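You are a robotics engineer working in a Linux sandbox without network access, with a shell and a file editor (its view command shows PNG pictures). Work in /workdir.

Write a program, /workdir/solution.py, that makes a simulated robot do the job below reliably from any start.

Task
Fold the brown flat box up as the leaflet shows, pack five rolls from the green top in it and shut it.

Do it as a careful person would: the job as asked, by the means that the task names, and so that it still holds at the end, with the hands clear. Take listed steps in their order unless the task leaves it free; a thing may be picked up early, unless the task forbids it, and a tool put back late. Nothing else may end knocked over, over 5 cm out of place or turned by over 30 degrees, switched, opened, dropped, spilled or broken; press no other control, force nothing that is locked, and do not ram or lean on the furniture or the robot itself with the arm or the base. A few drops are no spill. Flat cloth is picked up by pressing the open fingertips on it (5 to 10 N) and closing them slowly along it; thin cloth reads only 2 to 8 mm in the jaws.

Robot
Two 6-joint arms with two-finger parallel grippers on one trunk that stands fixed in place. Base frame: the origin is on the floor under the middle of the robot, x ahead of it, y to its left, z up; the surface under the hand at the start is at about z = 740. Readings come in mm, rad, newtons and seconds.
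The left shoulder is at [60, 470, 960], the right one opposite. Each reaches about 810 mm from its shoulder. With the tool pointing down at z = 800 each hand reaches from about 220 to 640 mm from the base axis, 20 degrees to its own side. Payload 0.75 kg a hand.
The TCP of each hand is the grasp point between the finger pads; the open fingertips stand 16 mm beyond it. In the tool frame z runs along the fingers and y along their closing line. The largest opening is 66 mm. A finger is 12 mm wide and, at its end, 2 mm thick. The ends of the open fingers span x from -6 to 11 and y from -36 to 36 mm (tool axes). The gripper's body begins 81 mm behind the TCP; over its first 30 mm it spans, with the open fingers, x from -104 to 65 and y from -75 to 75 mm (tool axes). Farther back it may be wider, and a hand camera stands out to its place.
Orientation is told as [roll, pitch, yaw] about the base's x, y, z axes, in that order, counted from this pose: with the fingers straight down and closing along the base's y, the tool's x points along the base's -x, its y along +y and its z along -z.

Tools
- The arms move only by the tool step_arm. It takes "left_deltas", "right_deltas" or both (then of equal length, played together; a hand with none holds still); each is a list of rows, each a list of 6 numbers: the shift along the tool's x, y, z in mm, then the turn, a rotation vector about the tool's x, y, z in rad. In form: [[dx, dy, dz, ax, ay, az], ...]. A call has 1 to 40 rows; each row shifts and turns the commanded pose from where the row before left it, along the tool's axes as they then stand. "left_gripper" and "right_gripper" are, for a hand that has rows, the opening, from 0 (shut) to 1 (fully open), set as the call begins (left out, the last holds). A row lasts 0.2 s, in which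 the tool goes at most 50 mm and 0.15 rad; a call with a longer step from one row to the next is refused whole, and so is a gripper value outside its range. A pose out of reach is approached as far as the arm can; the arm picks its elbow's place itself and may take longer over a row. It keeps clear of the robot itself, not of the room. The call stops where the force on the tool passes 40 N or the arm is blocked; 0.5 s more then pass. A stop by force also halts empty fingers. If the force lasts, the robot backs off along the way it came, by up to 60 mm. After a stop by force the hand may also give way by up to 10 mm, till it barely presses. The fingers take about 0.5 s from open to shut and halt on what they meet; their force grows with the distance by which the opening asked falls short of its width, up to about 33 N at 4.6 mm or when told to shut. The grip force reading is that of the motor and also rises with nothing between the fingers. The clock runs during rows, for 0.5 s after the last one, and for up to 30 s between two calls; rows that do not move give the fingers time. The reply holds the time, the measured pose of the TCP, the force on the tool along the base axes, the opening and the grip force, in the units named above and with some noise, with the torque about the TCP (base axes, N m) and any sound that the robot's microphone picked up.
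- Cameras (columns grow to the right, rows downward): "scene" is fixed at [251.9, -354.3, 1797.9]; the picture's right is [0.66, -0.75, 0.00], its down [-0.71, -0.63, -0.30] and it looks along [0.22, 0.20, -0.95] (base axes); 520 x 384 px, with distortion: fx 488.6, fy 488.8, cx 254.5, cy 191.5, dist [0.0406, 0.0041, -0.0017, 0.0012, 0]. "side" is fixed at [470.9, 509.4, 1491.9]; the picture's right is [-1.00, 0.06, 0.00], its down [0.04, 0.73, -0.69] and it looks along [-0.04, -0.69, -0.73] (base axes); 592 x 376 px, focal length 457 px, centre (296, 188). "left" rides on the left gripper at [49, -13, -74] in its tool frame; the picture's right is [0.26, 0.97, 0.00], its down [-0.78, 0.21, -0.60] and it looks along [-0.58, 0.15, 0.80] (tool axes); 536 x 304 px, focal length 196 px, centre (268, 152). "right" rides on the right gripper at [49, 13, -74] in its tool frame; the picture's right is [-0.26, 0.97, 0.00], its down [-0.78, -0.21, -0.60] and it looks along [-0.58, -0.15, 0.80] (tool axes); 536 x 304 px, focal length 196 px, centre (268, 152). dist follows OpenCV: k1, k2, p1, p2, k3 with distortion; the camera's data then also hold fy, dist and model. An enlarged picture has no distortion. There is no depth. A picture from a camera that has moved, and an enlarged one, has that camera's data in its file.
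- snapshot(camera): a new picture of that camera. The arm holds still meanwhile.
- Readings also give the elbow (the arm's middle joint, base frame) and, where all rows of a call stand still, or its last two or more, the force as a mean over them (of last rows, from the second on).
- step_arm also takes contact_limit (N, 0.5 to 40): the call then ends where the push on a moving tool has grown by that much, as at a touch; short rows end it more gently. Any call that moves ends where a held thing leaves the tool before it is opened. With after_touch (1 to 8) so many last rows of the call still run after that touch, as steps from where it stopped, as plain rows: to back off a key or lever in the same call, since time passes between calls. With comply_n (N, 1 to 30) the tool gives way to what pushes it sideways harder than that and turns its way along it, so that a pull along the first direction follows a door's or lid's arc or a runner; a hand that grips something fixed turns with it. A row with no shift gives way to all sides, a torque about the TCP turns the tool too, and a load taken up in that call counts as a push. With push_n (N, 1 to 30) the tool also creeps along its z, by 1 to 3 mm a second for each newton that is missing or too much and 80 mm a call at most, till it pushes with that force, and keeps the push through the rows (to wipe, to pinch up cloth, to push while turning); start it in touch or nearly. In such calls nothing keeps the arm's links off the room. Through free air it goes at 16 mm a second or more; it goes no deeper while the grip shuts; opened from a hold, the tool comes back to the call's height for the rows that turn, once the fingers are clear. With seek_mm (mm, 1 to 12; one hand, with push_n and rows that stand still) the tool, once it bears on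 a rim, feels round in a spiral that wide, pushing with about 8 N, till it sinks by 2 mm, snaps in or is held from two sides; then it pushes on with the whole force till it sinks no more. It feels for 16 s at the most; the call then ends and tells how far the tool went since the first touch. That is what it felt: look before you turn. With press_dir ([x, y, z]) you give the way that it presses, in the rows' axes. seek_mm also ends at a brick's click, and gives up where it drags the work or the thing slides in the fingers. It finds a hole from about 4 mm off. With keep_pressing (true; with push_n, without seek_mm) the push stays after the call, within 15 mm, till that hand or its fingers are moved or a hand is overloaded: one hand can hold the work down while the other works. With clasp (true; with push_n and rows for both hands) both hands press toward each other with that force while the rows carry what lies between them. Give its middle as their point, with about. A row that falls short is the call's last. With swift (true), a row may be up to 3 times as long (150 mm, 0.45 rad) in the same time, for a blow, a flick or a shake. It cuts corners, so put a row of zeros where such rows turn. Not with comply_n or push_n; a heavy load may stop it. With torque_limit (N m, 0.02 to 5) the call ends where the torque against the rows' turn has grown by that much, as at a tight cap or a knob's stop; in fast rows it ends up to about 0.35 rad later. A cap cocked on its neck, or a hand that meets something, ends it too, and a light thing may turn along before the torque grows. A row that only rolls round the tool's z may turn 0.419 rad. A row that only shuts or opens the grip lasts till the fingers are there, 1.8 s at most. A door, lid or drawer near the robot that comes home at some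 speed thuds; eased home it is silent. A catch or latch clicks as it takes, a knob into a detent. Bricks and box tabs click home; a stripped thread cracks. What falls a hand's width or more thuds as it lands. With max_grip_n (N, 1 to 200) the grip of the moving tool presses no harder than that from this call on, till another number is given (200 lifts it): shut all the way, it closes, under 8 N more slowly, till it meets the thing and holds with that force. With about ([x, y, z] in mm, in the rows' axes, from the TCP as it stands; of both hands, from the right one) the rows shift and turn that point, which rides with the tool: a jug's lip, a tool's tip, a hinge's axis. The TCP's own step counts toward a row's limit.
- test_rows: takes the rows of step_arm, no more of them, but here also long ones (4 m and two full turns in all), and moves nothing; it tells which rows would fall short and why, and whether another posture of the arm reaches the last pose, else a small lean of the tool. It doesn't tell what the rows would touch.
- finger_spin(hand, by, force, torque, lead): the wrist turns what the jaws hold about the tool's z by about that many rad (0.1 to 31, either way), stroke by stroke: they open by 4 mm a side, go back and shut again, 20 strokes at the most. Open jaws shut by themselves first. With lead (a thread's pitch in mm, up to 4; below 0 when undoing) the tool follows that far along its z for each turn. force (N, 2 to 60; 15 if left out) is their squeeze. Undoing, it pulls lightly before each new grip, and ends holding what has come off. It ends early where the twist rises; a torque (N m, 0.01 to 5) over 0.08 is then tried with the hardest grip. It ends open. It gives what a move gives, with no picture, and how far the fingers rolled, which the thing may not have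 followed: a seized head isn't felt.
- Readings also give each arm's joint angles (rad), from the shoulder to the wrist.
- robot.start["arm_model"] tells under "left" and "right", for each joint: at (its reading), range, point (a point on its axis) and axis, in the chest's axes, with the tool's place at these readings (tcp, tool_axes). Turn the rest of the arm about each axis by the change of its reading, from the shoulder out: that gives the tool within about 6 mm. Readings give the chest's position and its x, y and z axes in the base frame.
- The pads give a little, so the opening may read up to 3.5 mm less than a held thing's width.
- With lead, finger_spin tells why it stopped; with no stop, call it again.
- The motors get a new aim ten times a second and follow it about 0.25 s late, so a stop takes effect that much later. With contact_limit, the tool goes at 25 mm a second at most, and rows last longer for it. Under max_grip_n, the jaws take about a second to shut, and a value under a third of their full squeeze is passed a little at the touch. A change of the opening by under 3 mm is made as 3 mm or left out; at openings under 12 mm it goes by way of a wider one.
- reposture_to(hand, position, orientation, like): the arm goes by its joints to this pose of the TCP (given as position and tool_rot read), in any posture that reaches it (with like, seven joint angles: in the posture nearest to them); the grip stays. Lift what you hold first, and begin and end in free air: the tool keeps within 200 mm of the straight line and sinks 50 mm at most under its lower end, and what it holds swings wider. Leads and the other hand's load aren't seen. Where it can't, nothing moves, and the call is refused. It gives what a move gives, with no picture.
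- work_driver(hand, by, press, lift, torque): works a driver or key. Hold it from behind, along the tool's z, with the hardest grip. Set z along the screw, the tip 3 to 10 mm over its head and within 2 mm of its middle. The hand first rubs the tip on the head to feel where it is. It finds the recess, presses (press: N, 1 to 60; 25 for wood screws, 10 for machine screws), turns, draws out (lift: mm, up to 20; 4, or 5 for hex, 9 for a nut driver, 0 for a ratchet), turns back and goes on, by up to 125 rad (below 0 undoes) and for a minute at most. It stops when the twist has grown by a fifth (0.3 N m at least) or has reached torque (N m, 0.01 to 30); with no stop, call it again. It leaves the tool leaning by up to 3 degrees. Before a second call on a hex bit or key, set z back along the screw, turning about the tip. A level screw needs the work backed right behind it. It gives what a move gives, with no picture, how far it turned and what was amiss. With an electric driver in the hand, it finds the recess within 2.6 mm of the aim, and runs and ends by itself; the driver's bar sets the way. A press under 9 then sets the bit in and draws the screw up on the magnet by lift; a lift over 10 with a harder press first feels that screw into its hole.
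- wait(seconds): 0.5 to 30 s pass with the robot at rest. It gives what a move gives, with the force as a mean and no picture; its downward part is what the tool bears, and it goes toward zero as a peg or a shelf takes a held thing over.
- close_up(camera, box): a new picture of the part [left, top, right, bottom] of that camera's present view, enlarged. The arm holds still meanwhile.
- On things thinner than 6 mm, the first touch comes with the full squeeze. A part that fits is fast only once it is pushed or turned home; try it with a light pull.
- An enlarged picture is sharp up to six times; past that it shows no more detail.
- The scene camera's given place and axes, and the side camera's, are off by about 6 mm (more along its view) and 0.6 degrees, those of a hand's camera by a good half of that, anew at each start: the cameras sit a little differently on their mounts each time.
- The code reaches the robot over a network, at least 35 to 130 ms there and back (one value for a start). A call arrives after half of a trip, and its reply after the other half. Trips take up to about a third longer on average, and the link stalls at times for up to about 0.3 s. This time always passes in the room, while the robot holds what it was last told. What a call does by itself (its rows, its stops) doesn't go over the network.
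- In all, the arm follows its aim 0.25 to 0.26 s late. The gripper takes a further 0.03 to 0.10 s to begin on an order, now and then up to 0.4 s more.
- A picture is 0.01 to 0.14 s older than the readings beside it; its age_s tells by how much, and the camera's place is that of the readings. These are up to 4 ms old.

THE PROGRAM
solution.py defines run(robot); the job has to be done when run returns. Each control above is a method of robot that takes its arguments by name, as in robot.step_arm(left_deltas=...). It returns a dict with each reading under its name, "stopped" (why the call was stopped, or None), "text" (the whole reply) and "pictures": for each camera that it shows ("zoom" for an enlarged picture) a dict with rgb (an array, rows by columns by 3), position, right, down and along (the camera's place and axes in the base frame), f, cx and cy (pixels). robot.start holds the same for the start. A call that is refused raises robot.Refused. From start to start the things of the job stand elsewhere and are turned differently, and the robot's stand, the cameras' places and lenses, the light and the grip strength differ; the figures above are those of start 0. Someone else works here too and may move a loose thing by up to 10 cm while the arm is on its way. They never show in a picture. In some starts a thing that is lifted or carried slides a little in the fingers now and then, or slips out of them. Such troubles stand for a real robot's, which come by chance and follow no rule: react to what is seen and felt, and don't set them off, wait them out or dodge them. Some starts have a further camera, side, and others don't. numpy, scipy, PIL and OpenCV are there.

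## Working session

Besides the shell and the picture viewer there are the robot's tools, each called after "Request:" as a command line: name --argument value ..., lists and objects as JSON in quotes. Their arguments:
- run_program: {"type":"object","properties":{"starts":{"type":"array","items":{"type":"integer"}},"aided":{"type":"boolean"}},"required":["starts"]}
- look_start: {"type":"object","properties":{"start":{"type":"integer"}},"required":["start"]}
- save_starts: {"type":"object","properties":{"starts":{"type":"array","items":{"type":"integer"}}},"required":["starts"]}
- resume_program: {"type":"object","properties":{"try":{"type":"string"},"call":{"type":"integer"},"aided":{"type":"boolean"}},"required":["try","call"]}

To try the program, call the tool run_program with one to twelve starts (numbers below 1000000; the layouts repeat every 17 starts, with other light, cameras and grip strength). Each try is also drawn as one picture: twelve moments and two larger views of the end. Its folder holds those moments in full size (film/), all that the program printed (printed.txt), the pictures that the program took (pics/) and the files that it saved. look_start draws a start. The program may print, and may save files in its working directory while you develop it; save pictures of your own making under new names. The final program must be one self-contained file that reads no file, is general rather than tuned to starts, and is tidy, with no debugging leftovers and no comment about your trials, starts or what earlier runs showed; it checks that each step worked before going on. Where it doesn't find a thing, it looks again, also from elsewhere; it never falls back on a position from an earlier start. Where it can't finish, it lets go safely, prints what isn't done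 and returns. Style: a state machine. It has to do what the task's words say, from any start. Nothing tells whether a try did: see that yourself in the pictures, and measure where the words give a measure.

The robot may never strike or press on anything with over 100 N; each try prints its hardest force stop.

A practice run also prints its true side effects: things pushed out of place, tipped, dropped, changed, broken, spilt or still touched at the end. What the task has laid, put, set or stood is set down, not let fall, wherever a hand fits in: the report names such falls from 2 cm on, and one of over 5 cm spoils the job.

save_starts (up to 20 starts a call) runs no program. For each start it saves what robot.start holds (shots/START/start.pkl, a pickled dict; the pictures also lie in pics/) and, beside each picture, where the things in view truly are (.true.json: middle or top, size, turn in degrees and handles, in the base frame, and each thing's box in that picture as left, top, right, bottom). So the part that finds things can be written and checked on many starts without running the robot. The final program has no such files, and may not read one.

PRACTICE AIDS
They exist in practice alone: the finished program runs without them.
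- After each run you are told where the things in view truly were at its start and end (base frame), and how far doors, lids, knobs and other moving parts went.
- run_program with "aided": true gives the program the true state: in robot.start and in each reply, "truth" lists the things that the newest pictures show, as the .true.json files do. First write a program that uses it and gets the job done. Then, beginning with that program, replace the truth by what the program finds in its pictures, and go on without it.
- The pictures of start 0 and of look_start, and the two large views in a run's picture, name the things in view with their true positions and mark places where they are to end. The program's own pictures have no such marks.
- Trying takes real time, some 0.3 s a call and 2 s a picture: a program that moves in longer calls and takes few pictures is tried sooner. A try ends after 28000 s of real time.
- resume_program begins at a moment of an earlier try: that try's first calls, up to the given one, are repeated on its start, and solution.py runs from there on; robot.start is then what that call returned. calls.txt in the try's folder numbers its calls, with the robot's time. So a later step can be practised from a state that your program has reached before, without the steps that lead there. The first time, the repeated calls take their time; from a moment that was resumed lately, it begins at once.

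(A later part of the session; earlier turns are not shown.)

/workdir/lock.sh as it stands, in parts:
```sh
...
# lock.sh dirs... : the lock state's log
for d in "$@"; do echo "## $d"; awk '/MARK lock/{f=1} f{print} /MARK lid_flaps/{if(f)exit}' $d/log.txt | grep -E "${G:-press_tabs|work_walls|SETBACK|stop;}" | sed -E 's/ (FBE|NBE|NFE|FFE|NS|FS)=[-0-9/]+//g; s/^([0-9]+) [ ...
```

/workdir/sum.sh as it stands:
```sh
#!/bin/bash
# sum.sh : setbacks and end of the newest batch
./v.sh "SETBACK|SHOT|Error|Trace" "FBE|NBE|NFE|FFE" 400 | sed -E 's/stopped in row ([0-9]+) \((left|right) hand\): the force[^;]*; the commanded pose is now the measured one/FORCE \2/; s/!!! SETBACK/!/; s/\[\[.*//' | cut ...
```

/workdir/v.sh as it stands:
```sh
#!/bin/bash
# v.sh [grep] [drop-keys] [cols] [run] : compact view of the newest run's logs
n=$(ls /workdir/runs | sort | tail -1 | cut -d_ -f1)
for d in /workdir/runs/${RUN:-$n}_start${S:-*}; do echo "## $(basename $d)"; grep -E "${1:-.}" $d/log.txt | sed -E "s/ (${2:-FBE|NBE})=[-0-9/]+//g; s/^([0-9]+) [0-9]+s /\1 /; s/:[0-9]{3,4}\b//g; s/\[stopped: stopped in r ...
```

Request:
run_program --starts '[6,11,15,7,10,1,14,9]' --aided true

```text
start 6: the program ran to its end; ended at 1507 s after 947 calls; force stops 1, the hardest at 40 N; side effects: none; picture: runs/105_start6/film.png
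truly, at the start (base frame, mm): brown flat box middle [450.0, -174.0, 741.0], turned 171.0 degrees; roll middle [397.0, 75.0, 750.0], turned -90.0 degrees; brown flat box inside top [449.0, -176.0, 743.0], turned 171.0 degrees; roll middle [610.0, 74.0, 750.0], turned 110.0 degrees; roll middle [544.0, 189.0, 750.0], turned 81.0 degrees; roll middle [440.0, 222.0, 750.0], turned -47.0 degrees; roll middle [495.0, 76.0, 750.0], turned 17.0 degrees; brown flat box right side middle [318.0, -153.0, 741.0], turned to 0.0 degrees (shut 90.0, open 0.0); brown flat box front wall middle [467.0, -68.0, 741.0], turned to -0.0 degrees (shut 90.0, open 0.0); brown flat box right front ear middle [335.0, -47.0, 741.0], turned to -0.0 degrees (shut 90.0, open 0.0); brown flat box back wall middle [432.0, -281.0, 741.0], turned to -0.0 degrees (shut 90.0, open 0.0); brown flat box right back ear middle [301.0, -259.0, 741.0], turned to 0.0 degrees (shut 90.0, open 0.0); brown flat box wall top middle [472.0, -38.0, 741.0], turned to -0.0 degrees (shut 90.0, open 0.0); brown flat box inner wall middle [476.0, -9.0, 741.0], turned to -0.0 degrees (shut 90.0, open 0.0); brown flat box left side middle [581.0, -196.0, 741.0], turned to 0.0 degrees (shut 90.0, open 0.0); brown flat box left front ear middle [598.0, -90.0, 741.0], turned to -0.0 degrees (shut 90.0, open 0.0)
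truly, at the end (base frame, mm): brown flat box middle [391.0, 43.0, 741.0], turned -180.0 degrees; roll middle [342.0, 0.0, 753.0], turned -39.0 degrees; brown flat box inside top [391.0, 41.0, 743.0], turned -180.0 degrees; roll middle [442.0, 54.0, 753.0], turned -103.0 degrees; roll middle [390.0, 40.0, 753.0], turned 143.0 degrees; roll middle [438.0, 0.0, 753.0], turned 15.0 degrees; roll middle [339.0, 54.0, 753.0], turned -103.0 degrees; brown flat box right back ear middle [314.0, -35.0, 768.0], turned to 89.8 degrees (shut 90.0, open 0.0); brown flat box right lid wing middle [290.0, 42.0, 775.0], turned to 92.3 degrees (shut 90.0, open 0.0); brown flat box right side middle [284.0, 43.0, 768.0], turned to 89.2 degrees (shut 90.0, open 0.0); brown flat box back wall middle [391.0, -38.0, 768.0], turned to 90.3 degrees (shut 90.0, open 0.0); brown flat box lid middle [391.0, 38.0, 795.0], turned to 89.2 degrees (shut 90.0, open 0.0); brown flat box right front ear middle [313.0, 126.0, 768.0], turned to 80.8 degrees (shut 90.0, open 0.0); brown flat box left back ear middle [469.0, -35.0, 768.0], turned to 89.8 degrees (shut 90.0, open 0.0); brown flat box lid flap middle [391.0, 118.0, 774.0], turned to 81.5 degrees (shut 90.0, open 0.0); brown flat box inner wall middle [391.0, 162.0, 786.0], turned to 68.2 degrees (shut 90.0, open 0.0)
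truly, parts that move: brown flat box right side turns from 90 (shut) to 0 (open) degrees: 0 at the start, 0 to 140.5 on the way, 89.2 at the end; brown flat box front wall turns from 90 (shut) to 0 (open) degrees: -0 at the start, -0.2 to 94.5 on the way, 20.5 at the end; brown flat box right front ear turns from 90 (shut) to 0 (open) degrees: -0 at the start, -11.3 to 168.5 on the way, 80.8 at the end; brown flat box back wall turns from 90 (shut) to 0 (open) degrees: -0 at the start, -0.4 to 90.5 on the way, 90.3 at the end; brown flat box right back ear turns from 90 (shut) to 0 (open) degrees: 0 at the start, -11.3 to 171.5 on the way, 89.8 at the end; brown flat box wall top turns from 90 (shut) to 0 (open) degrees: -0 at the start, -0.4 to 79.5 on the way, 39.4 at the end; brown flat box inner wall turns from 90 (shut) to 0 (open) degrees: -0 at the start, -0 to 125.3 on the way, 68.2 at the end; brown flat box left side turns from 90 (shut) to 0 (open) degrees: 0 at the start, 0 to 139.2 on the way, 88.6 at the end

start 11: the program ran to its end; ended at 1523 s after 966 calls; force stops 1, the hardest at 40 N; side effects: none; picture: runs/105_start11/film.png
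truly, at the start (base frame, mm): brown flat box middle [411.0, -333.0, 741.0], turned -154.0 degrees; roll middle [450.0, 52.0, 750.0], turned 51.0 degrees; brown flat box inside top [411.0, -335.0, 743.0], turned -154.0 degrees; roll middle [335.0, 18.0, 750.0], turned -39.0 degrees; roll middle [332.0, -74.0, 750.0], turned -115.0 degrees; roll middle [564.0, -101.0, 750.0], turned 132.0 degrees; roll middle [453.0, -73.0, 750.0], turned 11.0 degrees; hinge pin middle [389.0, 472.0, 759.0], turned -90.0 degrees; hinge pin middle [427.0, 472.0, 759.0], turned -90.0 degrees; hinge pin middle [465.0, 472.0, 759.0], turned -90.0 degrees; pin rest middle [445.0, 475.0, 750.0], turned -90.0 degrees; hinge pin middle [503.0, 472.0, 759.0], turned -90.0 degrees; brown flat box back wall middle [457.0, -431.0, 741.0], turned to -0.0 degrees (shut 90.0, open 0.0); brown flat box right back ear middle [337.0, -487.0, 741.0], turned to 0.0 degrees (shut 90.0, open 0.0); brown flat box right side middle [291.0, -390.0, 741.0], turned to 0.0 degrees (shut 90.0, open 0.0); brown flat box lid middle [502.0, -524.0, 741.0], turned to 0.0 degrees (shut 90.0, open 0.0)
truly, at the end (base frame, mm): brown flat box middle [402.0, 42.0, 741.0], turned -179.0 degrees; roll middle [450.0, 77.0, 753.0], turned 11.0 degrees; brown flat box inside top [402.0, 41.0, 743.0], turned -179.0 degrees; roll middle [452.0, -2.0, 753.0], turned -63.0 degrees; roll middle [352.0, 78.0, 753.0], turned -140.0 degrees; roll middle [355.0, -3.0, 753.0], turned -23.0 degrees; roll middle [405.0, 36.0, 753.0], turned -154.0 degrees; hinge pin middle [389.0, 472.0, 759.0], turned -90.0 degrees; hinge pin middle [427.0, 472.0, 759.0], turned -90.0 degrees; hinge pin middle [465.0, 472.0, 759.0], turned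 -90.0 degrees; pin rest middle [445.0, 475.0, 750.0], turned -90.0 degrees; hinge pin middle [503.0, 472.0, 759.0], turned -90.0 degrees; brown flat box wall top middle [401.0, 121.0, 795.0], turned to 78.9 degrees (shut 90.0, open 0.0); brown flat box right front ear middle [323.0, 120.0, 768.0], turned to 89.6 degrees (shut 90.0, open 0.0); brown flat box front wall middle [401.0, 124.0, 768.0], turned to 89.6 degrees (shut 90.0, open 0.0); brown flat box inner wall middle [401.0, 117.0, 770.0], turned to 100.1 degrees (shut 90.0, open 0.0)
truly, parts that move: brown flat box back wall turns from 90 (shut) to 0 (open) degrees: -0 at the start, -0.4 to 90.5 on the way, 87.7 at the end; brown flat box right back ear turns from 90 (shut) to 0 (open) degrees: 0 at the start, -12.5 to 170.3 on the way, 89.8 at the end; brown flat box right side turns from 90 (shut) to 0 (open) degrees: 0 at the start, 0 to 140.4 on the way, 89.5 at the end; brown flat box lid turns from 90 (shut) to 0 (open) degrees: 0 at the start, -0.6 to 93.8 on the way, 93.8 at the end; brown flat box right lid wing turns from 90 (shut) to 0 (open) degrees: 0 at the start, 0 to 164.9 on the way, 89.1 at the end; brown flat box left back ear turns from 90 (shut) to 0 (open) degrees: 0 at the start, -10.7 to 171.6 on the way, 89.8 at the end; brown flat box right front ear turns from 90 (shut) to 0 (open) degrees: -0 at the start, -12.5 to 168.2 on the way, 89.6 at the end; brown flat box front wall turns from 90 (shut) to 0 (open) degrees: -0 at the start, -1.3 to 90.7 on the way, 89.6 at the end

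start 15: the program ran to its end; ended at 1324 s after 811 calls; force stops 1, the hardest at 41 N; side effects: none; picture: runs/105_start15/film.png
truly, at the start (base frame, mm): brown flat box middle [447.0, -162.0, 741.0], turned 175.0 degrees; roll middle [390.0, 80.0, 750.0], turned 10.0 degrees; brown flat box inside top [447.0, -164.0, 743.0], turned 175.0 degrees; roll middle [491.0, 111.0, 750.0], turned 85.0 degrees; roll middle [490.0, 195.0, 750.0], turned 30.0 degrees; roll middle [272.0, 44.0, 750.0], turned -88.0 degrees; roll middle [274.0, 173.0, 750.0], turned -52.0 degrees; brown flat box right side middle [314.0, -151.0, 741.0], turned to 0.0 degrees (shut 90.0, open 0.0); brown flat box right front ear middle [323.0, -44.0, 741.0], turned to -0.0 degrees (shut 90.0, open 0.0); brown flat box front wall middle [455.0, -54.0, 741.0], turned to -0.0 degrees (shut 90.0, open 0.0); brown flat box wall top middle [458.0, -24.0, 741.0], turned to -0.0 degrees (shut 90.0, open 0.0); brown flat box right back ear middle [305.0, -259.0, 741.0], turned to 0.0 degrees (shut 90.0, open 0.0); brown flat box inner wall middle [460.0, 5.0, 741.0], turned to -0.0 degrees (shut 90.0, open 0.0); brown flat box back wall middle [438.0, -270.0, 741.0], turned to -0.0 degrees (shut 90.0, open 0.0); brown flat box left side middle [579.0, -173.0, 741.0], turned to 0.0 degrees (shut 90.0, open 0.0); brown flat box left front ear middle [588.0, -66.0, 741.0], turned to -0.0 degrees (shut 90.0, open 0.0)
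truly, at the end (base frame, mm): brown flat box middle [391.0, 27.0, 741.0], turned -180.0 degrees; roll middle [439.0, -15.0, 753.0], turned 59.0 degrees; brown flat box inside top [391.0, 25.0, 743.0], turned -180.0 degrees; roll middle [440.0, 63.0, 753.0], turned -33.0 degrees; roll middle [389.0, 25.0, 753.0], turned 59.0 degrees; hinge pin middle [339.0, 622.0, 759.0], turned -90.0 degrees; hinge pin middle [377.0, 622.0, 759.0], turned -90.0 degrees; hinge pin middle [415.0, 622.0, 759.0], turned -90.0 degrees; pin rest middle [395.0, 625.0, 750.0], turned -90.0 degrees; hinge pin middle [453.0, 622.0, 759.0], turned -90.0 degrees; brown flat box wall top middle [391.0, 105.0, 795.0], turned to 83.0 degrees (shut 90.0, open 0.0); brown flat box right front ear middle [314.0, 105.0, 768.0], turned to 89.6 degrees (shut 90.0, open 0.0); brown flat box front wall middle [391.0, 109.0, 768.0], turned to 89.5 degrees (shut 90.0, open 0.0); brown flat box inner wall middle [391.0, 102.0, 769.0], turned to 96.2 degrees (shut 90.0, open 0.0); brown flat box lid flap middle [391.0, 97.0, 767.0], turned to 85.6 degrees (shut 90.0, open 0.0); brown flat box left front ear middle [469.0, 106.0, 768.0], turned to 89.6 degrees (shut 90.0, open 0.0)
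truly, parts that move: brown flat box right side turns from 90 (shut) to 0 (open) degrees: 0 at the start, 0 to 139.6 on the way, 89.6 at the end; brown flat box right front ear turns from 90 (shut) to 0 (open) degrees: -0 at the start, -10.7 to 168.3 on the way, 89.6 at the end; brown flat box front wall turns from 90 (shut) to 0 (open) degrees: -0 at the start, -0.2 to 90.5 on the way, 89.5 at the end; brown flat box wall top turns from 90 (shut) to 0 (open) degrees: -0 at the start, -0 to 98.4 on the way, 83 at the end; brown flat box right back ear turns from 90 (shut) to 0 (open) degrees: 0 at the start, -10.6 to 171.2 on the way, 89.6 at the end; brown flat box inner wall turns from 90 (shut) to 0 (open) degrees: -0 at the start, -0.9 to 110.9 on the way, 96.2 at the end; brown flat box back wall turns from 90 (shut) to 0 (open) degrees: -0 at the start, -0.8 to 90.5 on the way, 87.6 at the end; brown flat box left side turns from 90 (shut) to 0 (open) degrees: 0 at the start, 0 to 140 on the way, 89 at the end

start 7: the program ran to its end; ended at 1390 s after 859 calls; force stops 0; side effects: none; picture: runs/105_start7/film.png
truly, at the start (base frame, mm): brown flat box middle [447.0, -117.0, 741.0], turned 138.0 degrees; roll middle [539.0, 266.0, 750.0], turned 88.0 degrees; brown flat box inside top [446.0, -119.0, 743.0], turned 138.0 degrees; roll middle [321.0, 251.0, 750.0], turned -20.0 degrees; roll middle [431.0, 160.0, 750.0], turned -4.0 degrees; roll middle [559.0, 164.0, 750.0], turned 111.0 degrees; roll middle [328.0, 173.0, 750.0], turned -90.0 degrees; brown flat box right back ear middle [276.0, -108.0, 741.0], turned to 0.0 degrees (shut 90.0, open 0.0); brown flat box right side middle [349.0, -28.0, 741.0], turned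 to 0.0 degrees (shut 90.0, open 0.0); brown flat box back wall middle [375.0, -198.0, 741.0], turned to -0.0 degrees (shut 90.0, open 0.0); brown flat box right lid wing middle [212.0, -194.0, 741.0], turned to 0.0 degrees (shut 90.0, open 0.0); brown flat box right front ear middle [421.0, 52.0, 741.0], turned to -0.0 degrees (shut 90.0, open 0.0); brown flat box lid middle [305.0, -274.0, 741.0], turned to -0.0 degrees (shut 90.0, open 0.0); brown flat box front wall middle [520.0, -37.0, 741.0], turned to -0.0 degrees (shut 90.0, open 0.0); brown flat box wall top middle [540.0, -15.0, 741.0], turned to -0.0 degrees (shut 90.0, open 0.0); brown flat box left back ear middle [474.0, -286.0, 741.0], turned to 0.0 degrees (shut 90.0, open 0.0)
truly, at the end (base frame, mm): brown flat box middle [401.0, 25.0, 741.0], turned -180.0 degrees; roll middle [354.0, -21.0, 753.0], turned 107.0 degrees; brown flat box inside top [401.0, 23.0, 743.0], turned -180.0 degrees; roll middle [399.0, 19.0, 753.0], turned 33.0 degrees; roll middle [448.0, -16.0, 753.0], turned -46.0 degrees; roll middle [447.0, 62.0, 753.0], turned -135.0 degrees; roll middle [350.0, 61.0, 753.0], turned 21.0 degrees; hinge pin middle [388.0, 722.0, 759.0], turned -90.0 degrees; hinge pin middle [426.0, 722.0, 759.0], turned -90.0 degrees; brown flat box wall top middle [401.0, 104.0, 795.0], turned to 82.2 degrees (shut 90.0, open 0.0); brown flat box right front ear middle [324.0, 103.0, 768.0], turned to 89.6 degrees (shut 90.0, open 0.0); hinge pin middle [464.0, 722.0, 759.0], turned -90.0 degrees; brown flat box front wall middle [401.0, 107.0, 768.0], turned to 89.5 degrees (shut 90.0, open 0.0); pin rest middle [445.0, 725.0, 750.0], turned -90.0 degrees; brown flat box inner wall middle [401.0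, 100.0, 769.0], turned to 96.9 degrees (shut 90.0, open 0.0); brown flat box lid flap middle [401.0, 95.0, 766.0], turned to 85.1 degrees (shut 90.0, open 0.0)
truly, parts that move: brown flat box right back ear turns from 90 (shut) to 0 (open) degrees: 0 at the start, -8.7 to 171 on the way, 89.8 at the end; brown flat box right side turns from 90 (shut) to 0 (open) degrees: 0 at the start, 0 to 140.3 on the way, 89.7 at the end; brown flat box back wall turns from 90 (shut) to 0 (open) degrees: -0 at the start, -0.2 to 90.5 on the way, 87.8 at the end; brown flat box right lid wing turns from 90 (shut) to 0 (open) degrees: 0 at the start, 0 to 167.9 on the way, 95 at the end; brown flat box right front ear turns from 90 (shut) to 0 (open) degrees: -0 at the start, -8.5 to 167.3 on the way, 89.6 at the end; brown flat box lid turns from 90 (shut) to 0 (open) degrees: -0 at the start, -0.5 to 94.7 on the way, 94.7 at the end; brown flat box front wall turns from 90 (shut) to 0 (open) degrees: -0 at the start, -0.5 to 90.6 on the way, 89.5 at the end; brown flat box wall top turns from 90 (shut) to 0 (open) degrees: -0 at the start, -0 to 98.6 on the way, 82.2 at the end

start 10: the program ran to its end; ended at 1319 s after 848 calls; force stops 0; side effects: none; picture: runs/105_start10/film.png
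truly, at the start (base frame, mm): brown flat box middle [447.0, -235.0, 741.0], turned -156.0 degrees; roll middle [456.0, 54.0, 750.0], turned -2.0 degrees; brown flat box inside top [448.0, -237.0, 743.0], turned -156.0 degrees; roll middle [445.0, 167.0, 750.0], turned 25.0 degrees; roll middle [316.0, 29.0, 750.0], turned -114.0 degrees; roll middle [349.0, 172.0, 750.0], turned -4.0 degrees; roll middle [530.0, 149.0, 750.0], turned 77.0 degrees; brown flat box front wall middle [404.0, -136.0, 741.0], turned to -0.0 degrees (shut 90.0, open 0.0); brown flat box right front ear middle [282.0, -190.0, 741.0], turned to -0.0 degrees (shut 90.0, open 0.0); brown flat box right side middle [325.0, -289.0, 741.0], turned to 0.0 degrees (shut 90.0, open 0.0); brown flat box wall top middle [392.0, -109.0, 741.0], turned to -0.0 degrees (shut 90.0, open 0.0); brown flat box inner wall middle [380.0, -82.0, 741.0], turned to -0.0 degrees (shut 90.0, open 0.0); brown flat box back wall middle [490.0, -334.0, 741.0], turned to -0.0 degrees (shut 90.0, open 0.0); brown flat box right back ear middle [368.0, -387.0, 741.0], turned to 0.0 degrees (shut 90.0, open 0.0); brown flat box left front ear middle [526.0, -83.0, 741.0], turned to -0.0 degrees (shut 90.0, open 0.0); brown flat box left side middle [569.0, -182.0, 741.0], turned to 0.0 degrees (shut 90.0, open 0.0)
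truly, at the end (base frame, mm): brown flat box middle [404.0, 31.0, 741.0], turned 179.0 degrees; roll middle [354.0, -10.0, 753.0], turned -55.0 degrees; brown flat box inside top [404.0, 30.0, 743.0], turned 179.0 degrees; roll middle [449.0, -14.0, 753.0], turned 73.0 degrees; roll middle [357.0, 70.0, 753.0], turned -45.0 degrees; roll middle [453.0, 66.0, 753.0], turned -124.0 degrees; roll middle [406.0, 29.0, 753.0], turned 34.0 degrees; hinge pin middle [389.0, 622.0, 759.0], turned -90.0 degrees; hinge pin middle [427.0, 622.0, 759.0], turned -90.0 degrees; hinge pin middle [465.0, 622.0, 759.0], turned -90.0 degrees; pin rest middle [445.0, 625.0, 750.0], turned -90.0 degrees; hinge pin middle [503.0, 622.0, 759.0], turned -90.0 degrees; brown flat box wall top middle [405.0, 110.0, 795.0], turned to 80.7 degrees (shut 90.0, open 0.0); brown flat box right front ear middle [328.0, 111.0, 768.0], turned to 89.6 degrees (shut 90.0, open 0.0); brown flat box front wall middle [405.0, 113.0, 768.0], turned to 89.5 degrees (shut 90.0, open 0.0); brown flat box inner wall middle [405.0, 106.0, 770.0], turned to 98.4 degrees (shut 90.0, open 0.0)
truly, parts that move: brown flat box front wall turns from 90 (shut) to 0 (open) degrees: -0 at the start, -1.2 to 91.8 on the way, 89.5 at the end; brown flat box right front ear turns from 90 (shut) to 0 (open) degrees: -0 at the start, -11.1 to 169.2 on the way, 89.6 at the end; brown flat box right side turns from 90 (shut) to 0 (open) degrees: 0 at the start, 0 to 140.3 on the way, 89.5 at the end; brown flat box wall top turns from 90 (shut) to 0 (open) degrees: -0 at the start, -0.1 to 98.5 on the way, 80.7 at the end; brown flat box inner wall turns from 90 (shut) to 0 (open) degrees: -0 at the start, -1.3 to 110.9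 on the way, 98.4 at the end; brown flat box back wall turns from 90 (shut) to 0 (open) degrees: -0 at the start, -0.4 to 90.5 on the way, 87.6 at the end; brown flat box right back ear turns from 90 (shut) to 0 (open) degrees: 0 at the start, -11.3 to 172 on the way, 89.7 at the end; brown flat box left front ear turns from 90 (shut) to 0 (open) degrees: -0 at the start, -8.7 to 171.9 on the way, 89.6 at the end

start 1: the program ran to its end; ended at 1339 s after 837 calls; force stops 0; side effects: none; picture: runs/105_start1/film.png
truly, at the start (base frame, mm): brown flat box middle [531.0, -317.0, 741.0], turned 179.0 degrees; roll middle [351.0, 13.0, 750.0], turned -102.0 degrees; brown flat box inside top [531.0, -319.0, 743.0], turned 179.0 degrees; roll middle [556.0, 134.0, 750.0], turned 54.0 degrees; roll middle [578.0, -17.0, 750.0], turned 122.0 degrees; roll middle [490.0, -44.0, 750.0], turned -22.0 degrees; roll middle [433.0, 121.0, 750.0], turned -58.0 degrees; brown flat box right side middle [398.0, -314.0, 741.0], turned to 0.0 degrees (shut 90.0, open 0.0); brown flat box right front ear middle [401.0, -207.0, 741.0], turned to -0.0 degrees (shut 90.0, open 0.0); brown flat box front wall middle [534.0, -209.0, 741.0], turned to -0.0 degrees (shut 90.0, open 0.0); brown flat box right back ear middle [396.0, -422.0, 741.0], turned to 0.0 degrees (shut 90.0, open 0.0); brown flat box back wall middle [529.0, -425.0, 741.0], turned to -0.0 degrees (shut 90.0, open 0.0); brown flat box wall top middle [534.0, -179.0, 741.0], turned to -0.0 degrees (shut 90.0, open 0.0); brown flat box inner wall middle [535.0, -150.0, 741.0], turned to -0.0 degrees (shut 90.0, open 0.0); brown flat box left side middle [665.0, -320.0, 741.0], turned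 to 0.0 degrees (shut 90.0, open 0.0); brown flat box left front ear middle [667.0, -212.0, 741.0], turned to -0.0 degrees (shut 90.0, open 0.0)
truly, at the end (base frame, mm): brown flat box middle [404.0, 72.0, 741.0], turned -179.0 degrees; roll middle [403.0, 68.0, 753.0], turned 83.0 degrees; brown flat box inside top [404.0, 70.0, 743.0], turned -179.0 degrees; roll middle [356.0, 106.0, 753.0], turned -101.0 degrees; roll middle [452.0, 108.0, 753.0], turned -138.0 degrees; roll middle [453.0, 29.0, 753.0], turned 104.0 degrees; roll middle [356.0, 25.0, 753.0], turned -34.0 degrees; hinge pin middle [515.0, 572.0, 759.0], turned -90.0 degrees; pin rest middle [495.0, 575.0, 750.0], turned -90.0 degrees; brown flat box wall top middle [402.0, 150.0, 795.0], turned to 80.4 degrees (shut 90.0, open 0.0); brown flat box right front ear middle [325.0, 148.0, 768.0], turned to 89.6 degrees (shut 90.0, open 0.0); brown flat box front wall middle [402.0, 153.0, 768.0], turned to 89.5 degrees (shut 90.0, open 0.0); hinge pin middle [553.0, 572.0, 759.0], turned -90.0 degrees; brown flat box inner wall middle [402.0, 146.0, 770.0], turned to 98.7 degrees (shut 90.0, open 0.0); brown flat box lid flap middle [402.0, 142.0, 766.0], turned to 85.1 degrees (shut 90.0, open 0.0); brown flat box left front ear middle [479.0, 152.0, 768.0], turned to 89.6 degrees (shut 90.0, open 0.0)
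truly, parts that move: brown flat box right side turns from 90 (shut) to 0 (open) degrees: 0 at the start, 0 to 139.4 on the way, 89.7 at the end; brown flat box right front ear turns from 90 (shut) to 0 (open) degrees: -0 at the start, -9.7 to 170.7 on the way, 89.6 at the end; brown flat box front wall turns from 90 (shut) to 0 (open) degrees: -0 at the start, -0.2 to 92.7 on the way, 89.5 at the end; brown flat box right back ear turns from 90 (shut) to 0 (open) degrees: 0 at the start, -9.7 to 169.8 on the way, 89.7 at the end; brown flat box back wall turns from 90 (shut) to 0 (open) degrees: -0 at the start, -0.4 to 90.5 on the way, 87.5 at the end; brown flat box wall top turns from 90 (shut) to 0 (open) degrees: -0 at the start, -0.1 to 97.5 on the way, 80.4 at the end; brown flat box inner wall turns from 90 (shut) to 0 (open) degrees: -0 at the start, -1.3 to 109.7 on the way, 98.7 at the end; brown flat box left side turns from 90 (shut) to 0 (open) degrees: 0 at the start, 0 to 140.3 on the way, 88.8 at the end

start 14: the program ran to its end; ended at 1396 s after 908 calls; force stops 0; side effects: none; picture: runs/105_start14/film.png
truly, at the start (base frame, mm): brown flat box middle [433.0, -153.0, 741.0], turned 178.0 degrees; roll middle [395.0, 122.0, 750.0], turned -10.0 degrees; brown flat box inside top [433.0, -155.0, 743.0], turned 178.0 degrees; roll middle [313.0, 135.0, 750.0], turned -79.0 degrees; roll middle [551.0, 142.0, 750.0], turned 119.0 degrees; roll middle [476.0, 227.0, 750.0], turned 94.0 degrees; roll middle [361.0, 245.0, 750.0], turned -70.0 degrees; brown flat box right front ear middle [305.0, -40.0, 741.0], turned to -0.0 degrees (shut 90.0, open 0.0); brown flat box front wall middle [438.0, -45.0, 741.0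], turned to -0.0 degrees (shut 90.0, open 0.0); brown flat box right side middle [300.0, -148.0, 741.0], turned to 0.0 degrees (shut 90.0, open 0.0); brown flat box wall top middle [439.0, -15.0, 741.0], turned to -0.0 degrees (shut 90.0, open 0.0); brown flat box inner wall middle [440.0, 14.0, 741.0], turned to -0.0 degrees (shut 90.0, open 0.0); brown flat box right back ear middle [296.0, -255.0, 741.0], turned to 0.0 degrees (shut 90.0, open 0.0); brown flat box back wall middle [429.0, -261.0, 741.0], turned to -0.0 degrees (shut 90.0, open 0.0); brown flat box left front ear middle [570.0, -51.0, 741.0], turned to -0.0 degrees (shut 90.0, open 0.0); brown flat box left side middle [566.0, -158.0, 741.0], turned to 0.0 degrees (shut 90.0, open 0.0)
truly, at the end (base frame, mm): brown flat box middle [395.0, 56.0, 741.0], turned -178.0 degrees; roll middle [397.0, 49.0, 753.0], turned 149.0 degrees; brown flat box inside top [395.0, 54.0, 743.0], turned -178.0 degrees; roll middle [445.0, 12.0, 753.0], turned -117.0 degrees; roll middle [345.0, 89.0, 753.0], turned -51.0 degrees; roll middle [348.0, 8.0, 753.0], turned 37.0 degrees; roll middle [442.0, 94.0, 753.0], turned -122.0 degrees; hinge pin middle [388.0, 672.0, 759.0], turned -90.0 degrees; hinge pin middle [426.0, 672.0, 759.0], turned -90.0 degrees; brown flat box wall top middle [393.0, 134.0, 795.0], turned to 82.5 degrees (shut 90.0, open 0.0); hinge pin middle [464.0, 672.0, 759.0], turned -90.0 degrees; brown flat box right front ear middle [316.0, 132.0, 768.0], turned to 89.6 degrees (shut 90.0, open 0.0); pin rest middle [445.0, 675.0, 750.0], turned -90.0 degrees; brown flat box front wall middle [393.0, 137.0, 768.0], turned to 89.5 degrees (shut 90.0, open 0.0); brown flat box inner wall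 middle [393.0, 130.0, 769.0], turned to 96.6 degrees (shut 90.0, open 0.0); hinge pin middle [502.0, 672.0, 759.0], turned -90.0 degrees
truly, parts that move: brown flat box right front ear turns from 90 (shut) to 0 (open) degrees: -0 at the start, -0 to 166.7 on the way, 89.6 at the end; brown flat box front wall turns from 90 (shut) to 0 (open) degrees: -0 at the start, -0.7 to 91.9 on the way, 89.5 at the end; brown flat box right side turns from 90 (shut) to 0 (open) degrees: 0 at the start, 0 to 132.6 on the way, 89.5 at the end; brown flat box wall top turns from 90 (shut) to 0 (open) degrees: -0 at the start, -0.1 to 98.4 on the way, 82.5 at the end; brown flat box inner wall turns from 90 (shut) to 0 (open) degrees: -0 at the start, -1.3 to 110.8 on the way, 96.6 at the end; brown flat box right back ear turns from 90 (shut) to 0 (open) degrees: 0 at the start, 0 to 171.1 on the way, 89.7 at the end; brown flat box back wall turns from 90 (shut) to 0 (open) degrees: -0 at the start, -0.7 to 90.5 on the way, 87.7 at the end; brown flat box left front ear turns from 90 (shut) to 0 (open) degrees: -0 at the start, -10.1 to 171.1 on the way, 89.6 at the end

start 9: the program ran to its end; ended at 1400 s after 887 calls; force stops 0; side effects: none; picture: runs/105_start9/film.png
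truly, at the start (base frame, mm): brown flat box middle [457.0, -232.0, 741.0], turned 165.0 degrees; roll middle [394.0, 25.0, 750.0], turned 20.0 degrees; brown flat box inside top [457.0, -233.0, 743.0], turned 165.0 degrees; roll middle [327.0, 132.0, 750.0], turned 78.0 degrees; roll middle [534.0, 42.0, 750.0], turned 75.0 degrees; roll middle [297.0, -58.0, 750.0], turned -117.0 degrees; roll middle [289.0, 32.0, 750.0], turned -45.0 degrees; brown flat box back wall middle [428.0, -336.0, 741.0], turned to -0.0 degrees (shut 90.0, open 0.0); brown flat box right back ear middle [300.0, -300.0, 741.0], turned to 0.0 degrees (shut 90.0, open 0.0); brown flat box left back ear middle [557.0, -370.0, 741.0], turned to 0.0 degrees (shut 90.0, open 0.0); brown flat box lid middle [401.0, -435.0, 741.0], turned to 0.0 degrees (shut 90.0, open 0.0); brown flat box right front ear middle [357.0, -93.0, 741.0], turned to -0.0 degrees (shut 90.0, open 0.0); brown flat box right side middle [329.0, -197.0, 741.0], turned to 0.0 degrees (shut 90.0, open 0.0); brown flat box left side middle [585.0, -267.0, 741.0], turned to 0.0 degrees (shut 90.0, open 0.0); brown flat box front wall middle [486.0, -127.0, 741.0], turned to -0.0 degrees (shut 90.0, open 0.0); brown flat box right lid wing middle [282.0, -406.0, 741.0], turned to 0.0 degrees (shut 90.0, open 0.0)
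truly, at the end (base frame, mm): brown flat box middle [399.0, 60.0, 741.0], turned -179.0 degrees; roll middle [450.0, 97.0, 753.0], turned 27.0 degrees; roll middle [351.0, 17.0, 753.0], turned -70.0 degrees; roll middle [449.0, 19.0, 753.0], turned -16.0 degrees; roll middle [353.0, 100.0, 753.0], turned -137.0 degrees; hinge pin middle [339.0, 572.0, 759.0], turned -90.0 degrees; hinge pin middle [377.0, 572.0, 759.0], turned -90.0 degrees; hinge pin middle [415.0, 572.0, 759.0], turned -90.0 degrees; pin rest middle [395.0, 575.0, 750.0], turned -90.0 degrees; hinge pin middle [453.0, 572.0, 759.0], turned -90.0 degrees; brown flat box wall top middle [399.0, 139.0, 795.0], turned to 82.5 degrees (shut 90.0, open 0.0); brown flat box right front ear middle [321.0, 138.0, 768.0], turned to 89.6 degrees (shut 90.0, open 0.0); brown flat box front wall middle [399.0, 142.0, 768.0], turned to 89.5 degrees (shut 90.0, open 0.0); brown flat box inner wall middle [399.0, 135.0, 769.0], turned to 96.7 degrees (shut 90.0, open 0.0); brown flat box lid flap middle [399.0, 131.0, 768.0], turned to 86.1 degrees (shut 90.0, open 0.0); brown flat box left front ear middle [476.0, 140.0, 768.0], turned to 89.6 degrees (shut 90.0, open 0.0)
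truly, parts that move: brown flat box back wall turns from 90 (shut) to 0 (open) degrees: -0 at the start, -0.5 to 90.5 on the way, 87.7 at the end; brown flat box right back ear turns from 90 (shut) to 0 (open) degrees: 0 at the start, -10.9 to 167.6 on the way, 89.7 at the end; brown flat box left back ear turns from 90 (shut) to 0 (open) degrees: 0 at the start, -11.2 to 171.5 on the way, 89.7 at the end; brown flat box lid turns from 90 (shut) to 0 (open) degrees: 0 at the start, -1.8 to 93.7 on the way, 93.7 at the end; brown flat box right front ear turns from 90 (shut) to 0 (open) degrees: -0 at the start, -11 to 169 on the way, 89.6 at the end; brown flat box right side turns from 90 (shut) to 0 (open) degrees: 0 at the start, 0 to 139.9 on the way, 89.5 at the end; brown flat box left side turns from 90 (shut) to 0 (open) degrees: 0 at the start, 0 to 140 on the way, 88.9 at the end; brown flat box front wall turns from 90 (shut) to 0 (open) degrees: -0 at the start, -2 to 90.6 on the way, 89.5 at the end
```

```bash
cd /workdir; ./sum.sh
```

```text
## 105_start1
SHOT end front=90 inner=99 rim=80 tuck=85 box 404 72 1 
## 105_start10
! pack a roll cannot be carried to its place plan_carry <- carry <- pack
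SHOT end front=90 inner=98 rim=81 box 404 31 -1 
## 105_start11
! clear stopped in row 6 (left hand): the held thing left the tool; the commanded pose is now the measured one send <- move <- travel <- carry <- shift_roll <- put_rolls_
! lock FORCE right send <- move <- press_tabs_home <- lock
SHOT end front=90 inner=100 rim=79 box 402 42 1 
## 105_start14
SHOT end front=90 inner=97 rim=82 tuck=86 box 395 56 2 
## 105_start15
! lid_flaps FORCE right send <- push <- fold <- fold_flap <- lid_flaps
SHOT end front=90 inner=96 rim=83 box 391 27 0 
## 105_start6
! check the box does not look as expected observe <- look_from <- check
! shut the box does not look as expected observe <- look_from <- look_at_lid <- shut
! shut the box does not look as expected observe <- look_from <- look_at_lid <- shut
! shut the box does not look as expected observe <- look_from <- look_at_lid <- shut
! shut the box does not look as expected observe <- look_from <- look_at_lid <- shut
! shut the box does not look as expected observe <- look_from <- look_at_lid <- shut
SHOT end back=90 inner=68 lid=89 NS=89 NW=92 tuck=82 box 391 43 0 
## 105_start7
SHOT end front=90 inner=97 rim=82 tuck=85 box 401 25 0 
## 105_start9
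! lid_flaps the box does not look as expected observe <- look_from <- measure_flap <- fold_flap <- lid_flaps
SHOT end front=90 inner=97 rim=82 box 399 60 1 
```

```bash
cd /workdir; for d in runs/105_start*; do echo "## $d $(grep -E 'SEE right roll_lip_over' $d/log.txt | head -1 | grep -oE 'rim=[0-9/]+ inner=[0-9/]+')"; awk '/MARK lip\./{f=1} /MARK back_ears/{f=0} f' $d/log.txt | grep -E " fold:[0-9]+ R(6|9|7|8|10|11|12|13)" | sed -E 's/ (FBE|NBE|NFE|FFE|NS|FS)=[-0-9/]+//g; s/^([0-9]+) [0-9]+s fold:[0-9]+ R[0-9]+ tip [-0-9,]+ miss [-0-9,]+ //; s/ box.*//; s/ F[-0-9,]+ \|//; s/inner=/i/; s/rim=/r/; s/front=/f/' | tr '\n' ';' | cut -c1-260; echo; done; awk '/MARK lip_over/{f=1} /MARK lid_flaps/{f=0} f' runs/105_start6/log.txt | sed -E 's/ (FBE|NBE|NFE|FFE|NS|FS)=[-0-9/]+//g; s/^([0-9]+) [0-9]+s /\1 /; s/:[0-9]{4}//' | cut -c1-125
```

```text
## runs/105_start1 rim=51/80 inner=50/9
w57 g0 i1 r2;w56 g0 i1 r2;w54 g0 i1 r2;w59 g7 i10 r11;w58 g4 i14 r22;w57 g4 i14 r38;

## runs/105_start10 rim=51/73 inner=50/9
w60 g5 i10 r11;w58 g5 i14 r21;w55 g6 i14 r34;w61 g4 i6 r23;w60 g4 i11 r33;w58 g3 i14 r46;

## runs/105_start11 rim=51/66 inner=40/17
w60 g10 i10 r10;w54 g0 i-1 r1;w52 g0 i-1 r1;w58 g6 i9 r11;w58 g4 i14 r21;w55 g6 i19 r29;w60 g5 i11 r18;w58 g4 i18 r28;w57 g4 i22 r40;

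## runs/105_start14 rim=51/72 inner=50/9
w61 g7 i10 r10;w55 g0 i-1 r4;w54 g0 i-1 r4;w59 g7 i7 r15;w58 g4 i14 r24;w56 g6 i14 r38;w59 g4 i5 r24;w56 g4 i9 r32;w53 g5 i13 r41;

## runs/105_start15 rim=51/73 inner=50/10
w60 g7 i10 r10;w59 g4 i14 r21;w57 g4 i15 r37;w59 g5 i5 r24;w56 g6 i10 r33;w54 g4 i13 r44;

## runs/105_start6 rim=71/19 inner=40/85
w59 g8 i10 r10;w53 g5 i20 r13;w52 g2 i36 r13;w58 g7 i27 r7;w54 g5 i38 r12;w50 g0 i22;w54 g5 i36 r4;w53 g0 i45 r9;w51 g0 i56 r13;

## runs/105_start7 rim=51/69 inner=40/10
w59 g9 i10 r10;w54 g0 i-2 r3;w52 g0 i-2 r3;w60 g8 i8 r12;w59 g4 i14 r24;w58 g5 i14 r38;w60 g3 i5 r25;w58 g4 i10 r36;w56 g3 i13 r48;

## runs/105_start9 rim=51/72 inner=50/11
w61 g8 i10 r10;w60 g3 i14 r22;w58 g3 i14 r37;w58 g6 i5 r24;w56 g5 i11 r34;w54 g5 i13 r47;

=== MARK lip_over.399 real 358
400 roll_lip_over L15 tip -37,226,42 miss -2,1,-1 w3 g0 F-4,2,5 | front=45 inner=26 rim=1 box 400 -82 0 
401 unpin R6 tip -1,-66,99 miss 2,0,1 w46 g0 F-1,1,-8 | front=45 inner=26 rim=1 box 400 -82 0 
402 hold_side R8 tip -117,-26,76 miss -1,-1,1 w49 g0 F4,2,3 | front=45 inner=26 rim=1 box 400 -82 0 
403 hold_side R3 tip -118,-24,29 miss -2,1,-1 w49 g0 F-0,0,4 | front=45 inner=26 rim=1 box 400 -82 0 
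404 hold_side R1 tip -116,-25,28 miss -0,-0,-2 w49 g0 F2,4,-6 | front=45 inner=26 rim=1 box 400 -82 0 
405 hold_side R3 tip -105,-23,31 miss -1,2,1 w2 g33 F-7,-6,5 | front=44 inner=26 rim=1 box 403 -81 -1 
406 hold_side R3 tip -105,-24,30 miss -1,1,0 w2 g33 F-6,-4,14 | front=44 inner=26 rim=1 box 403 -81 0 
407 roll_lip_over L2 tip -31,207,21 miss 4,-0,1 w3 g0 F-7,7,6 | front=44 inner=26 rim=1 box 403 -81 0 
408 roll_lip_over L1 tip -35,210,17 miss -0,3,-3 w3 g0 F3,-4,3 | front=44 inner=26 rim=1 box 403 -81 0 
409 roll_lip_over L13 tip -31,150,55 miss 4,1,2 w3 g0 F0,2,-7 | front=44 inner=26 rim=1 box 403 -81 0 
410 fold_to L22 tip -31,79,79 miss 4,1,-2 w3 g0 F-8,11,3 | front=88 inner=27 rim=2 box 403 -81 0 
411 fold_to L1 tip -33,80,79 miss 2,2,-3 w3 g0 F6,-5,-7 | front=88 inner=27 rim=2 box 403 -81 0 
412 fold_to L8 tip -30,76,63 miss 5,-0,5 w50 g0 F-8,14,8 | front=90 inner=52 rim=13 box 403 -81 0 
413 fold_to L1 tip -31,77,62 miss 4,0,3 w51 g2 F3,-1,9 | front=90 inner=54 rim=13 box 403 -81 0 
414 fold_to L3 tip -27,73,60 miss 8,0,12 w50 g0 F-11,20,15 | front=91 inner=55 rim=17 box 405 -84 -1 
415 fold_to L1 tip -27,72,59 miss 8,-0,11 w50 g0 F1,8,20 | front=91 inner=55 rim=18 box 405 -84 -1 
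416 let_side_go R1 tip -103,-25,30 miss 2,-0,-0 w2 g33 F8,9,-7 | front=91 inner=56 rim=18 box 405 -84 -1 
417 let_side_go R1 tip -105,-27,29 miss 1,-2,-1 w30 g0 F8,7,-6 | front=91 inner=58 rim=18 box 405 -84 -1 
418 let_side_go R2 tip -107,-25,82 miss -1,0,2 w30 g0 F5,5,-7 | front=91 inner=59 rim=18 box 405 -84 -1 
419 hold_side R8 tip 112,-24,70 miss -3,1,-5 w48 g0 F-15,-8,1 | front=91 inner=61 rim=18 box 405 -84 -1 
420 hold_side R3 tip 113,-26,28 miss -3,-1,-2 w48 g0 F2,1,4 | front=91 inner=62 rim=18 box 405 -84 -1 
421 hold_side R1 tip 113,-26,27 miss -2,-1,-3 w48 g0 F-14,-6,3 | front=91 inner=63 rim=18 box 405 -84 -1 
422 hold_side R3 tip 103,-28,27 miss -1,-3,-3 w2 g34 F16,7,-2 | front=90 inner=81 rim=20 box 401 -85 -1 
423 let_side_go R1 tip 104,-24,27 miss -1,1,-3 w2 g33 F-15,-7,3 | front=91 inner=83 rim=19 box 401 -83 0 
424 let_side_go R1 tip 105,-24,27 miss -0,1,-3 w30 g0 F-8,-5,4 | front=91 inner=84 rim=19 box 401 -83 0 
425 let_side_go R3 tip 107,-24,79 miss 1,1,-1 w30 g0 F0,2,-6 | front=91 inner=85 rim=19 box 401 -83 0 
426 SEE right roll_lip_over ok clash 0.10 0.4s box 405 -86 0.0 err [ 4.4 -3.   0. ] front=86/91 rim=71/19 inner=40/85
427 lead L6 tip -50,70,48 miss 7,4,-0 w38 g2 F-4,12,7 | front=91 inner=89 rim=15 box 393 -79 1 
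428 lead L3 tip -50,66,46 miss 7,-0,8 w36 g3 F-8,17,14 | front=91 inner=94 rim=16 box 393 -83 1 
429 lead L3 tip -50,66,44 miss 7,-1,13 w33 g4 F-7,18,20 | front=91 inner=101 rim=17 box 393 -83 2 
430 lead L3 tip -50,67,43 miss 7,-2,16 w29 g8 F0,2,25 | front=91 inner=107 rim=20 box 393 -84 1 
431 lead L2 tip -50,69,42 miss 7,-3,19 w26 g29 F-3,17,24 | front=89 inner=112 rim=23 box 393 -84 1 
432 lead L2 tip -50,71,41 miss 7,-7,20 w22 g30 F2,4,26 | front=90 inner=116 rim=27 box 393 -84 1 
433 squeeze L1 tip -54,73,26 miss 3,-5,7 w29 g10 F-4,9,11 | front=90 inner=120 rim=28 box 392 -79 1 
   stop; stopped in row 1 (left hand): the held thing left the tool; the commanded pose is now the measured one forces before
434 squeeze L1 tip -55,75,18 miss 2,-3,-2 w28 g8 F-1,2,-0 | front=90 inner=125 rim=29 box 390 -78 0 [stopped: stopped in row 
436 squeeze L1 tip -59,79,11 miss -2,1,-9 w28 g2 F-1,0,5 | front=90 inner=124 rim=32 box 388 -74 -1 
437 squeeze L3 tip -58,81,10 miss -1,3,-9 w9 g25 F-1,2,5 | front=91 inner=125 rim=53 box 389 -81 -1 
=== MARK lock.437 real 392
438 press_tabs_home R8 tip 88,68,110 miss 0,2,10 w66 g0 F-15,-13,-0 | front=90 inner=121 rim=58 box 389 -82 -1 
439 SEE right press_tabs_home ok clash 0.01 0.1s box 387 -84 -0.1 err [-1.5 -2.1  0.9] rim=65/58 inner=110/121
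440 press_tabs_home R8 tip 91,81,72 miss 3,2,9 w14 g0 F3,1,5 | front=90 inner=121 rim=59 box 389 -82 -1 
441 press_tabs_home R1 tip 88,80,64 miss 0,1,1 w14 g0 F1,0,3 | front=90 inner=121 rim=59 box 389 -82 -1 
442 press_tabs_home R1 tip 87,79,62 miss -1,-0,-1 w14 g0 F3,2,5 | front=90 inner=121 rim=59 box 389 -82 -1 
443 press_tabs_home R1 tip 88,80,65 miss -0,1,2 w14 g0 F-15,-14,1 | front=90 inner=120 rim=59 box 389 -82 -1 
444 press_tabs_home R8 tip 89,79,61 miss 1,0,5 w14 g0 F-1,2,9 | front=90 inner=120 rim=59 box 389 -82 -1 
445 press_tabs_home R7 tip 89,77,59 miss 1,-2,4 w13 g0 F2,9,20 | front=90 inner=120 rim=60 box 389 -82 -1 
446 work_walls L4 tip -40,80,10 miss -1,2,-10 w9 g33 F-5,18,5 | front=90 inner=117 rim=63 box 388 -81 -1 
447 work_walls L4 tip -42,79,12 miss -2,-1,-8 w12 g33 F-8,26,6 | front=90 inner=115 rim=65 box 389 -83 0 UP 743 1 
448 work_walls L2 tip -40,82,11 miss -1,2,-8 w20 g2 F-3,12,2 | front=90 inner=117 rim=57 box 392 -80 -1 
449 work_walls L3 tip -40,81,13 miss -1,5,-7 w20 g1 F9,-19,-7 | front=90 inner=115 rim=52 box 392 -75 -2 UP 743 1 
450 work_walls L3 tip -40,81,12 miss -1,5,-7 w8 g25 F6,-15,-1 | front=90 inner=121 rim=59 box 394 -79 -1 UP 743 0 
451 press_tabs_home R2 tip 83,51,17 miss -5,-28,-38 w13 g0 F-1,0,5 | front=90 inner=120 rim=59 box 394 -79 0 UP 743 1 
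452 press_tabs_home R6 tip 91,53,100 miss 7,2,18 w14 g0 F1,0,-6 | front=90 inner=120 rim=59 box 394 -79 0 UP 743 1 
453 press_tabs_home R8 tip 88,67,112 miss 0,1,12 w65 g0 F17,15,-2 | front=90 inner=120 rim=59 box 394 -79 0 UP 743 1 
454 SEE right press_tabs_home ok clash 0.04 0.1s box 394 -81 -0.2 err [-0.4 -2.2 -0.2] inner=110/120
455 press_tabs_home R8 tip 91,82,71 miss 3,0,8 w14 g0 F-15,-13,2 | front=90 inner=120 rim=59 box 394 -79 0 UP 744 1 
456 press_tabs_home R1 tip 89,83,65 miss 1,1,2 w14 g0 F-11,-10,2 | front=90 inner=120 rim=59 box 394 -79 0 UP 744 1 
457 press_tabs_home R1 tip 86,83,62 miss -2,1,-1 w14 g0 F-10,-8,2 | front=90 inner=120 rim=60 box 393 -79 -1 UP 744 1 
458 press_tabs_home R1 tip 88,83,61 miss -0,1,-2 w14 g0 F-16,-12,2 | front=90 inner=120 rim=60 box 393 -79 -1 UP 744 1 
459 press_tabs_home R8 tip 87,84,57 miss -1,2,1 w14 g0 F14,17,12 | front=90 inner=120 rim=60 box 391 -80 -2 UP 744 1 
460 press_tabs_home R7 tip 86,81,57 miss -2,-1,2 w14 g0 F-0,8,19 | front=90 inner=120 rim=60 box 390 -82 -2 UP 744 2 
461 work_walls L4 tip -46,73,15 miss -0,-1,-4 w10 g30 F-11,24,7 | front=90 inner=120 rim=60 box 391 -87 -3 UP 745 2 
462 work_walls L4 tip -44,74,17 miss 2,-2,-3 w15 g31 F-7,23,6 | front=90 inner=119 rim=60 box 392 -90 -4 UP 745 2 
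463 work_walls L2 tip -48,78,13 miss -2,1,-7 w18 g2 F-8,19,4 | front=90 inner=120 rim=58 box 392 -89 -7 
464 work_walls L3 tip -49,75,14 miss -3,2,-6 w21 g1 F7,-20,-8 | front=90 inner=116 rim=56 box 392 -88 -7 
465 work_walls L3 tip -49,76,14 miss -3,3,-6 w9 g33 F3,-6,-3 | front=90 inner=121 rim=59 box 392 -88 -7 
466 press_tabs_home R2 tip 96,68,56 miss 8,-14,1 w14 g0 F-6,-4,27 | front=90 inner=121 rim=59 box 392 -88 -7 
467 work_walls L4 tip -50,73,13 miss -4,-2,-6 w9 g33 F-4,14,5 | front=90 inner=120 rim=60 box 393 -90 -6 
468 work_walls L4 tip -51,72,13 miss -5,-4,-7 w12 g33 F-3,14,3 | front=90 inner=119 rim=61 box 394 -92 -5 
469 work_walls L2 tip -52,77,10 miss -6,1,-10 w20 g1 F-8,14,2 | front=90 inner=119 rim=58 box 393 -90 -6 
470 work_walls L3 tip -49,74,14 miss -3,1,-6 w20 g1 F7,-20,-7 | front=90 inner=118 rim=56 box 392 -89 -7 
471 work_walls L3 tip -49,75,14 miss -3,2,-6 w9 g33 F5,-15,-2 | front=90 inner=121 rim=58 box 392 -89 -7 
472 press_tabs_home R2 tip 96,68,56 miss 8,-14,1 w14 g0 F13,14,32 | front=90 inner=121 rim=58 box 392 -89 -7 
473 work_walls L4 tip -50,73,13 miss -4,-2,-6 w10 g33 F-6,15,6 | front=90 inner=120 rim=60 box 393 -90 -6 
474 work_walls L4 tip -50,72,12 miss -5,-4,-7 w13 g33 F-5,16,6 | front=90 inner=119 rim=60 box 394 -92 -5 
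475 work_walls L2 tip -51,76,9 miss -6,-0,-10 w20 g1 F-5,11,2 | front=90 inner=119 rim=59 box 393 -91 -6 
476 work_walls L3 tip -50,76,13 miss -4,3,-6 w20 g2 F8,-20,-8 | front=90 inner=119 rim=57 box 392 -90 -7 
477 work_walls L3 tip -50,76,13 miss -4,3,-6 w9 g33 F6,-19,-1 | front=90 inner=121 rim=59 box 391 -88 -8 
478 press_tabs_home R5 tip 91,81,83 miss 3,-1,8 w14 g0 F0,0,-7 | front=90 inner=120 rim=59 box 402 -81 -1 
479 press_tabs_home R8 tip 90,68,109 miss 2,2,9 w66 g0 F17,15,-3 | front=90 inner=120 rim=60 box 402 -80 -1 
480 SEE right press_tabs_home ok clash 0.01 0.1s box 401 -83 -0.7 err [-0.6 -2.8  0.3] inner=110/120
481 press_tabs_home R7 tip 89,76,66 miss 1,0,3 w14 g0 F-14,-13,3 | front=90 inner=120 rim=60 box 403 -80 -1 
482 press_tabs_home R1 tip 88,77,64 miss 0,1,1 w14 g0 F-14,-12,2 | front=90 inner=120 rim=60 box 403 -80 -1 
483 press_tabs_home R8 tip 88,78,59 miss 0,2,3 w14 g0 F-3,0,13 | front=90 inner=120 rim=60 box 403 -80 -1 
484 press_tabs_home R7 tip 88,74,58 miss 0,-2,3 w14 g0 F11,15,24 | front=90 inner=119 rim=60 box 403 -80 -1 UP 743 1 
485 work_walls L4 tip -56,80,13 miss -2,4,-7 w9 g33 F-8,17,7 | front=90 inner=114 rim=66 box 403 -80 -1 
486 work_walls L4 tip -57,79,12 miss -3,2,-7 w12 g33 F-8,22,9 | front=90 inner=109 rim=72 box 403 -81 0 
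487 work_walls L2 tip -57,81,9 miss -3,3,-10 w20 g1 F-3,6,3 | front=90 inner=104 rim=74 box 403 -81 0 
488 work_walls L3 tip -56,79,13 miss -2,5,-6 w20 g0 F7,-18,-7 | front=90 inner=101 rim=78 box 403 -81 0 
489 work_walls L3 tip -56,79,13 miss -2,5,-7 w8 g33 F6,-12,-2 | front=90 inner=101 rim=79 box 402 -80 -1 [heard: click, click
490 press_tabs_home R4 tip 90,78,83 miss 2,2,8 w14 g0 F-0,0,-6 | front=90 inner=101 rim=80 box 402 -80 -1 
491 press_tabs_home R3 tip 90,21,117 miss 2,1,7 w14 g0 F16,12,-2 | front=90 inner=101 rim=80 box 403 -80 -1 
492 let_front_go L2 tip -56,79,13 miss -2,5,-6 w34 g0 F6,-16,-6 | front=90 inner=101 rim=78 box 403 -80 -1 
493 let_front_go L3 tip -53,76,81 miss 1,2,-3 w34 g0 F-1,2,-8 | front=90 inner=101 rim=78 box 403 -80 -1 
494 look_at_front L8 tip -45,127,121 miss -0,3,-4 w66 g0 F12,-15,-2 | front=90 inner=101 rim=78 box 403 -80 -1 
495 SEE left look_at_front ok clash 0.01 0.8s box 403 -80 -0.9 err [-0.2  0.   0.1] front=90/90 rim=82/78 inner=98/101
```

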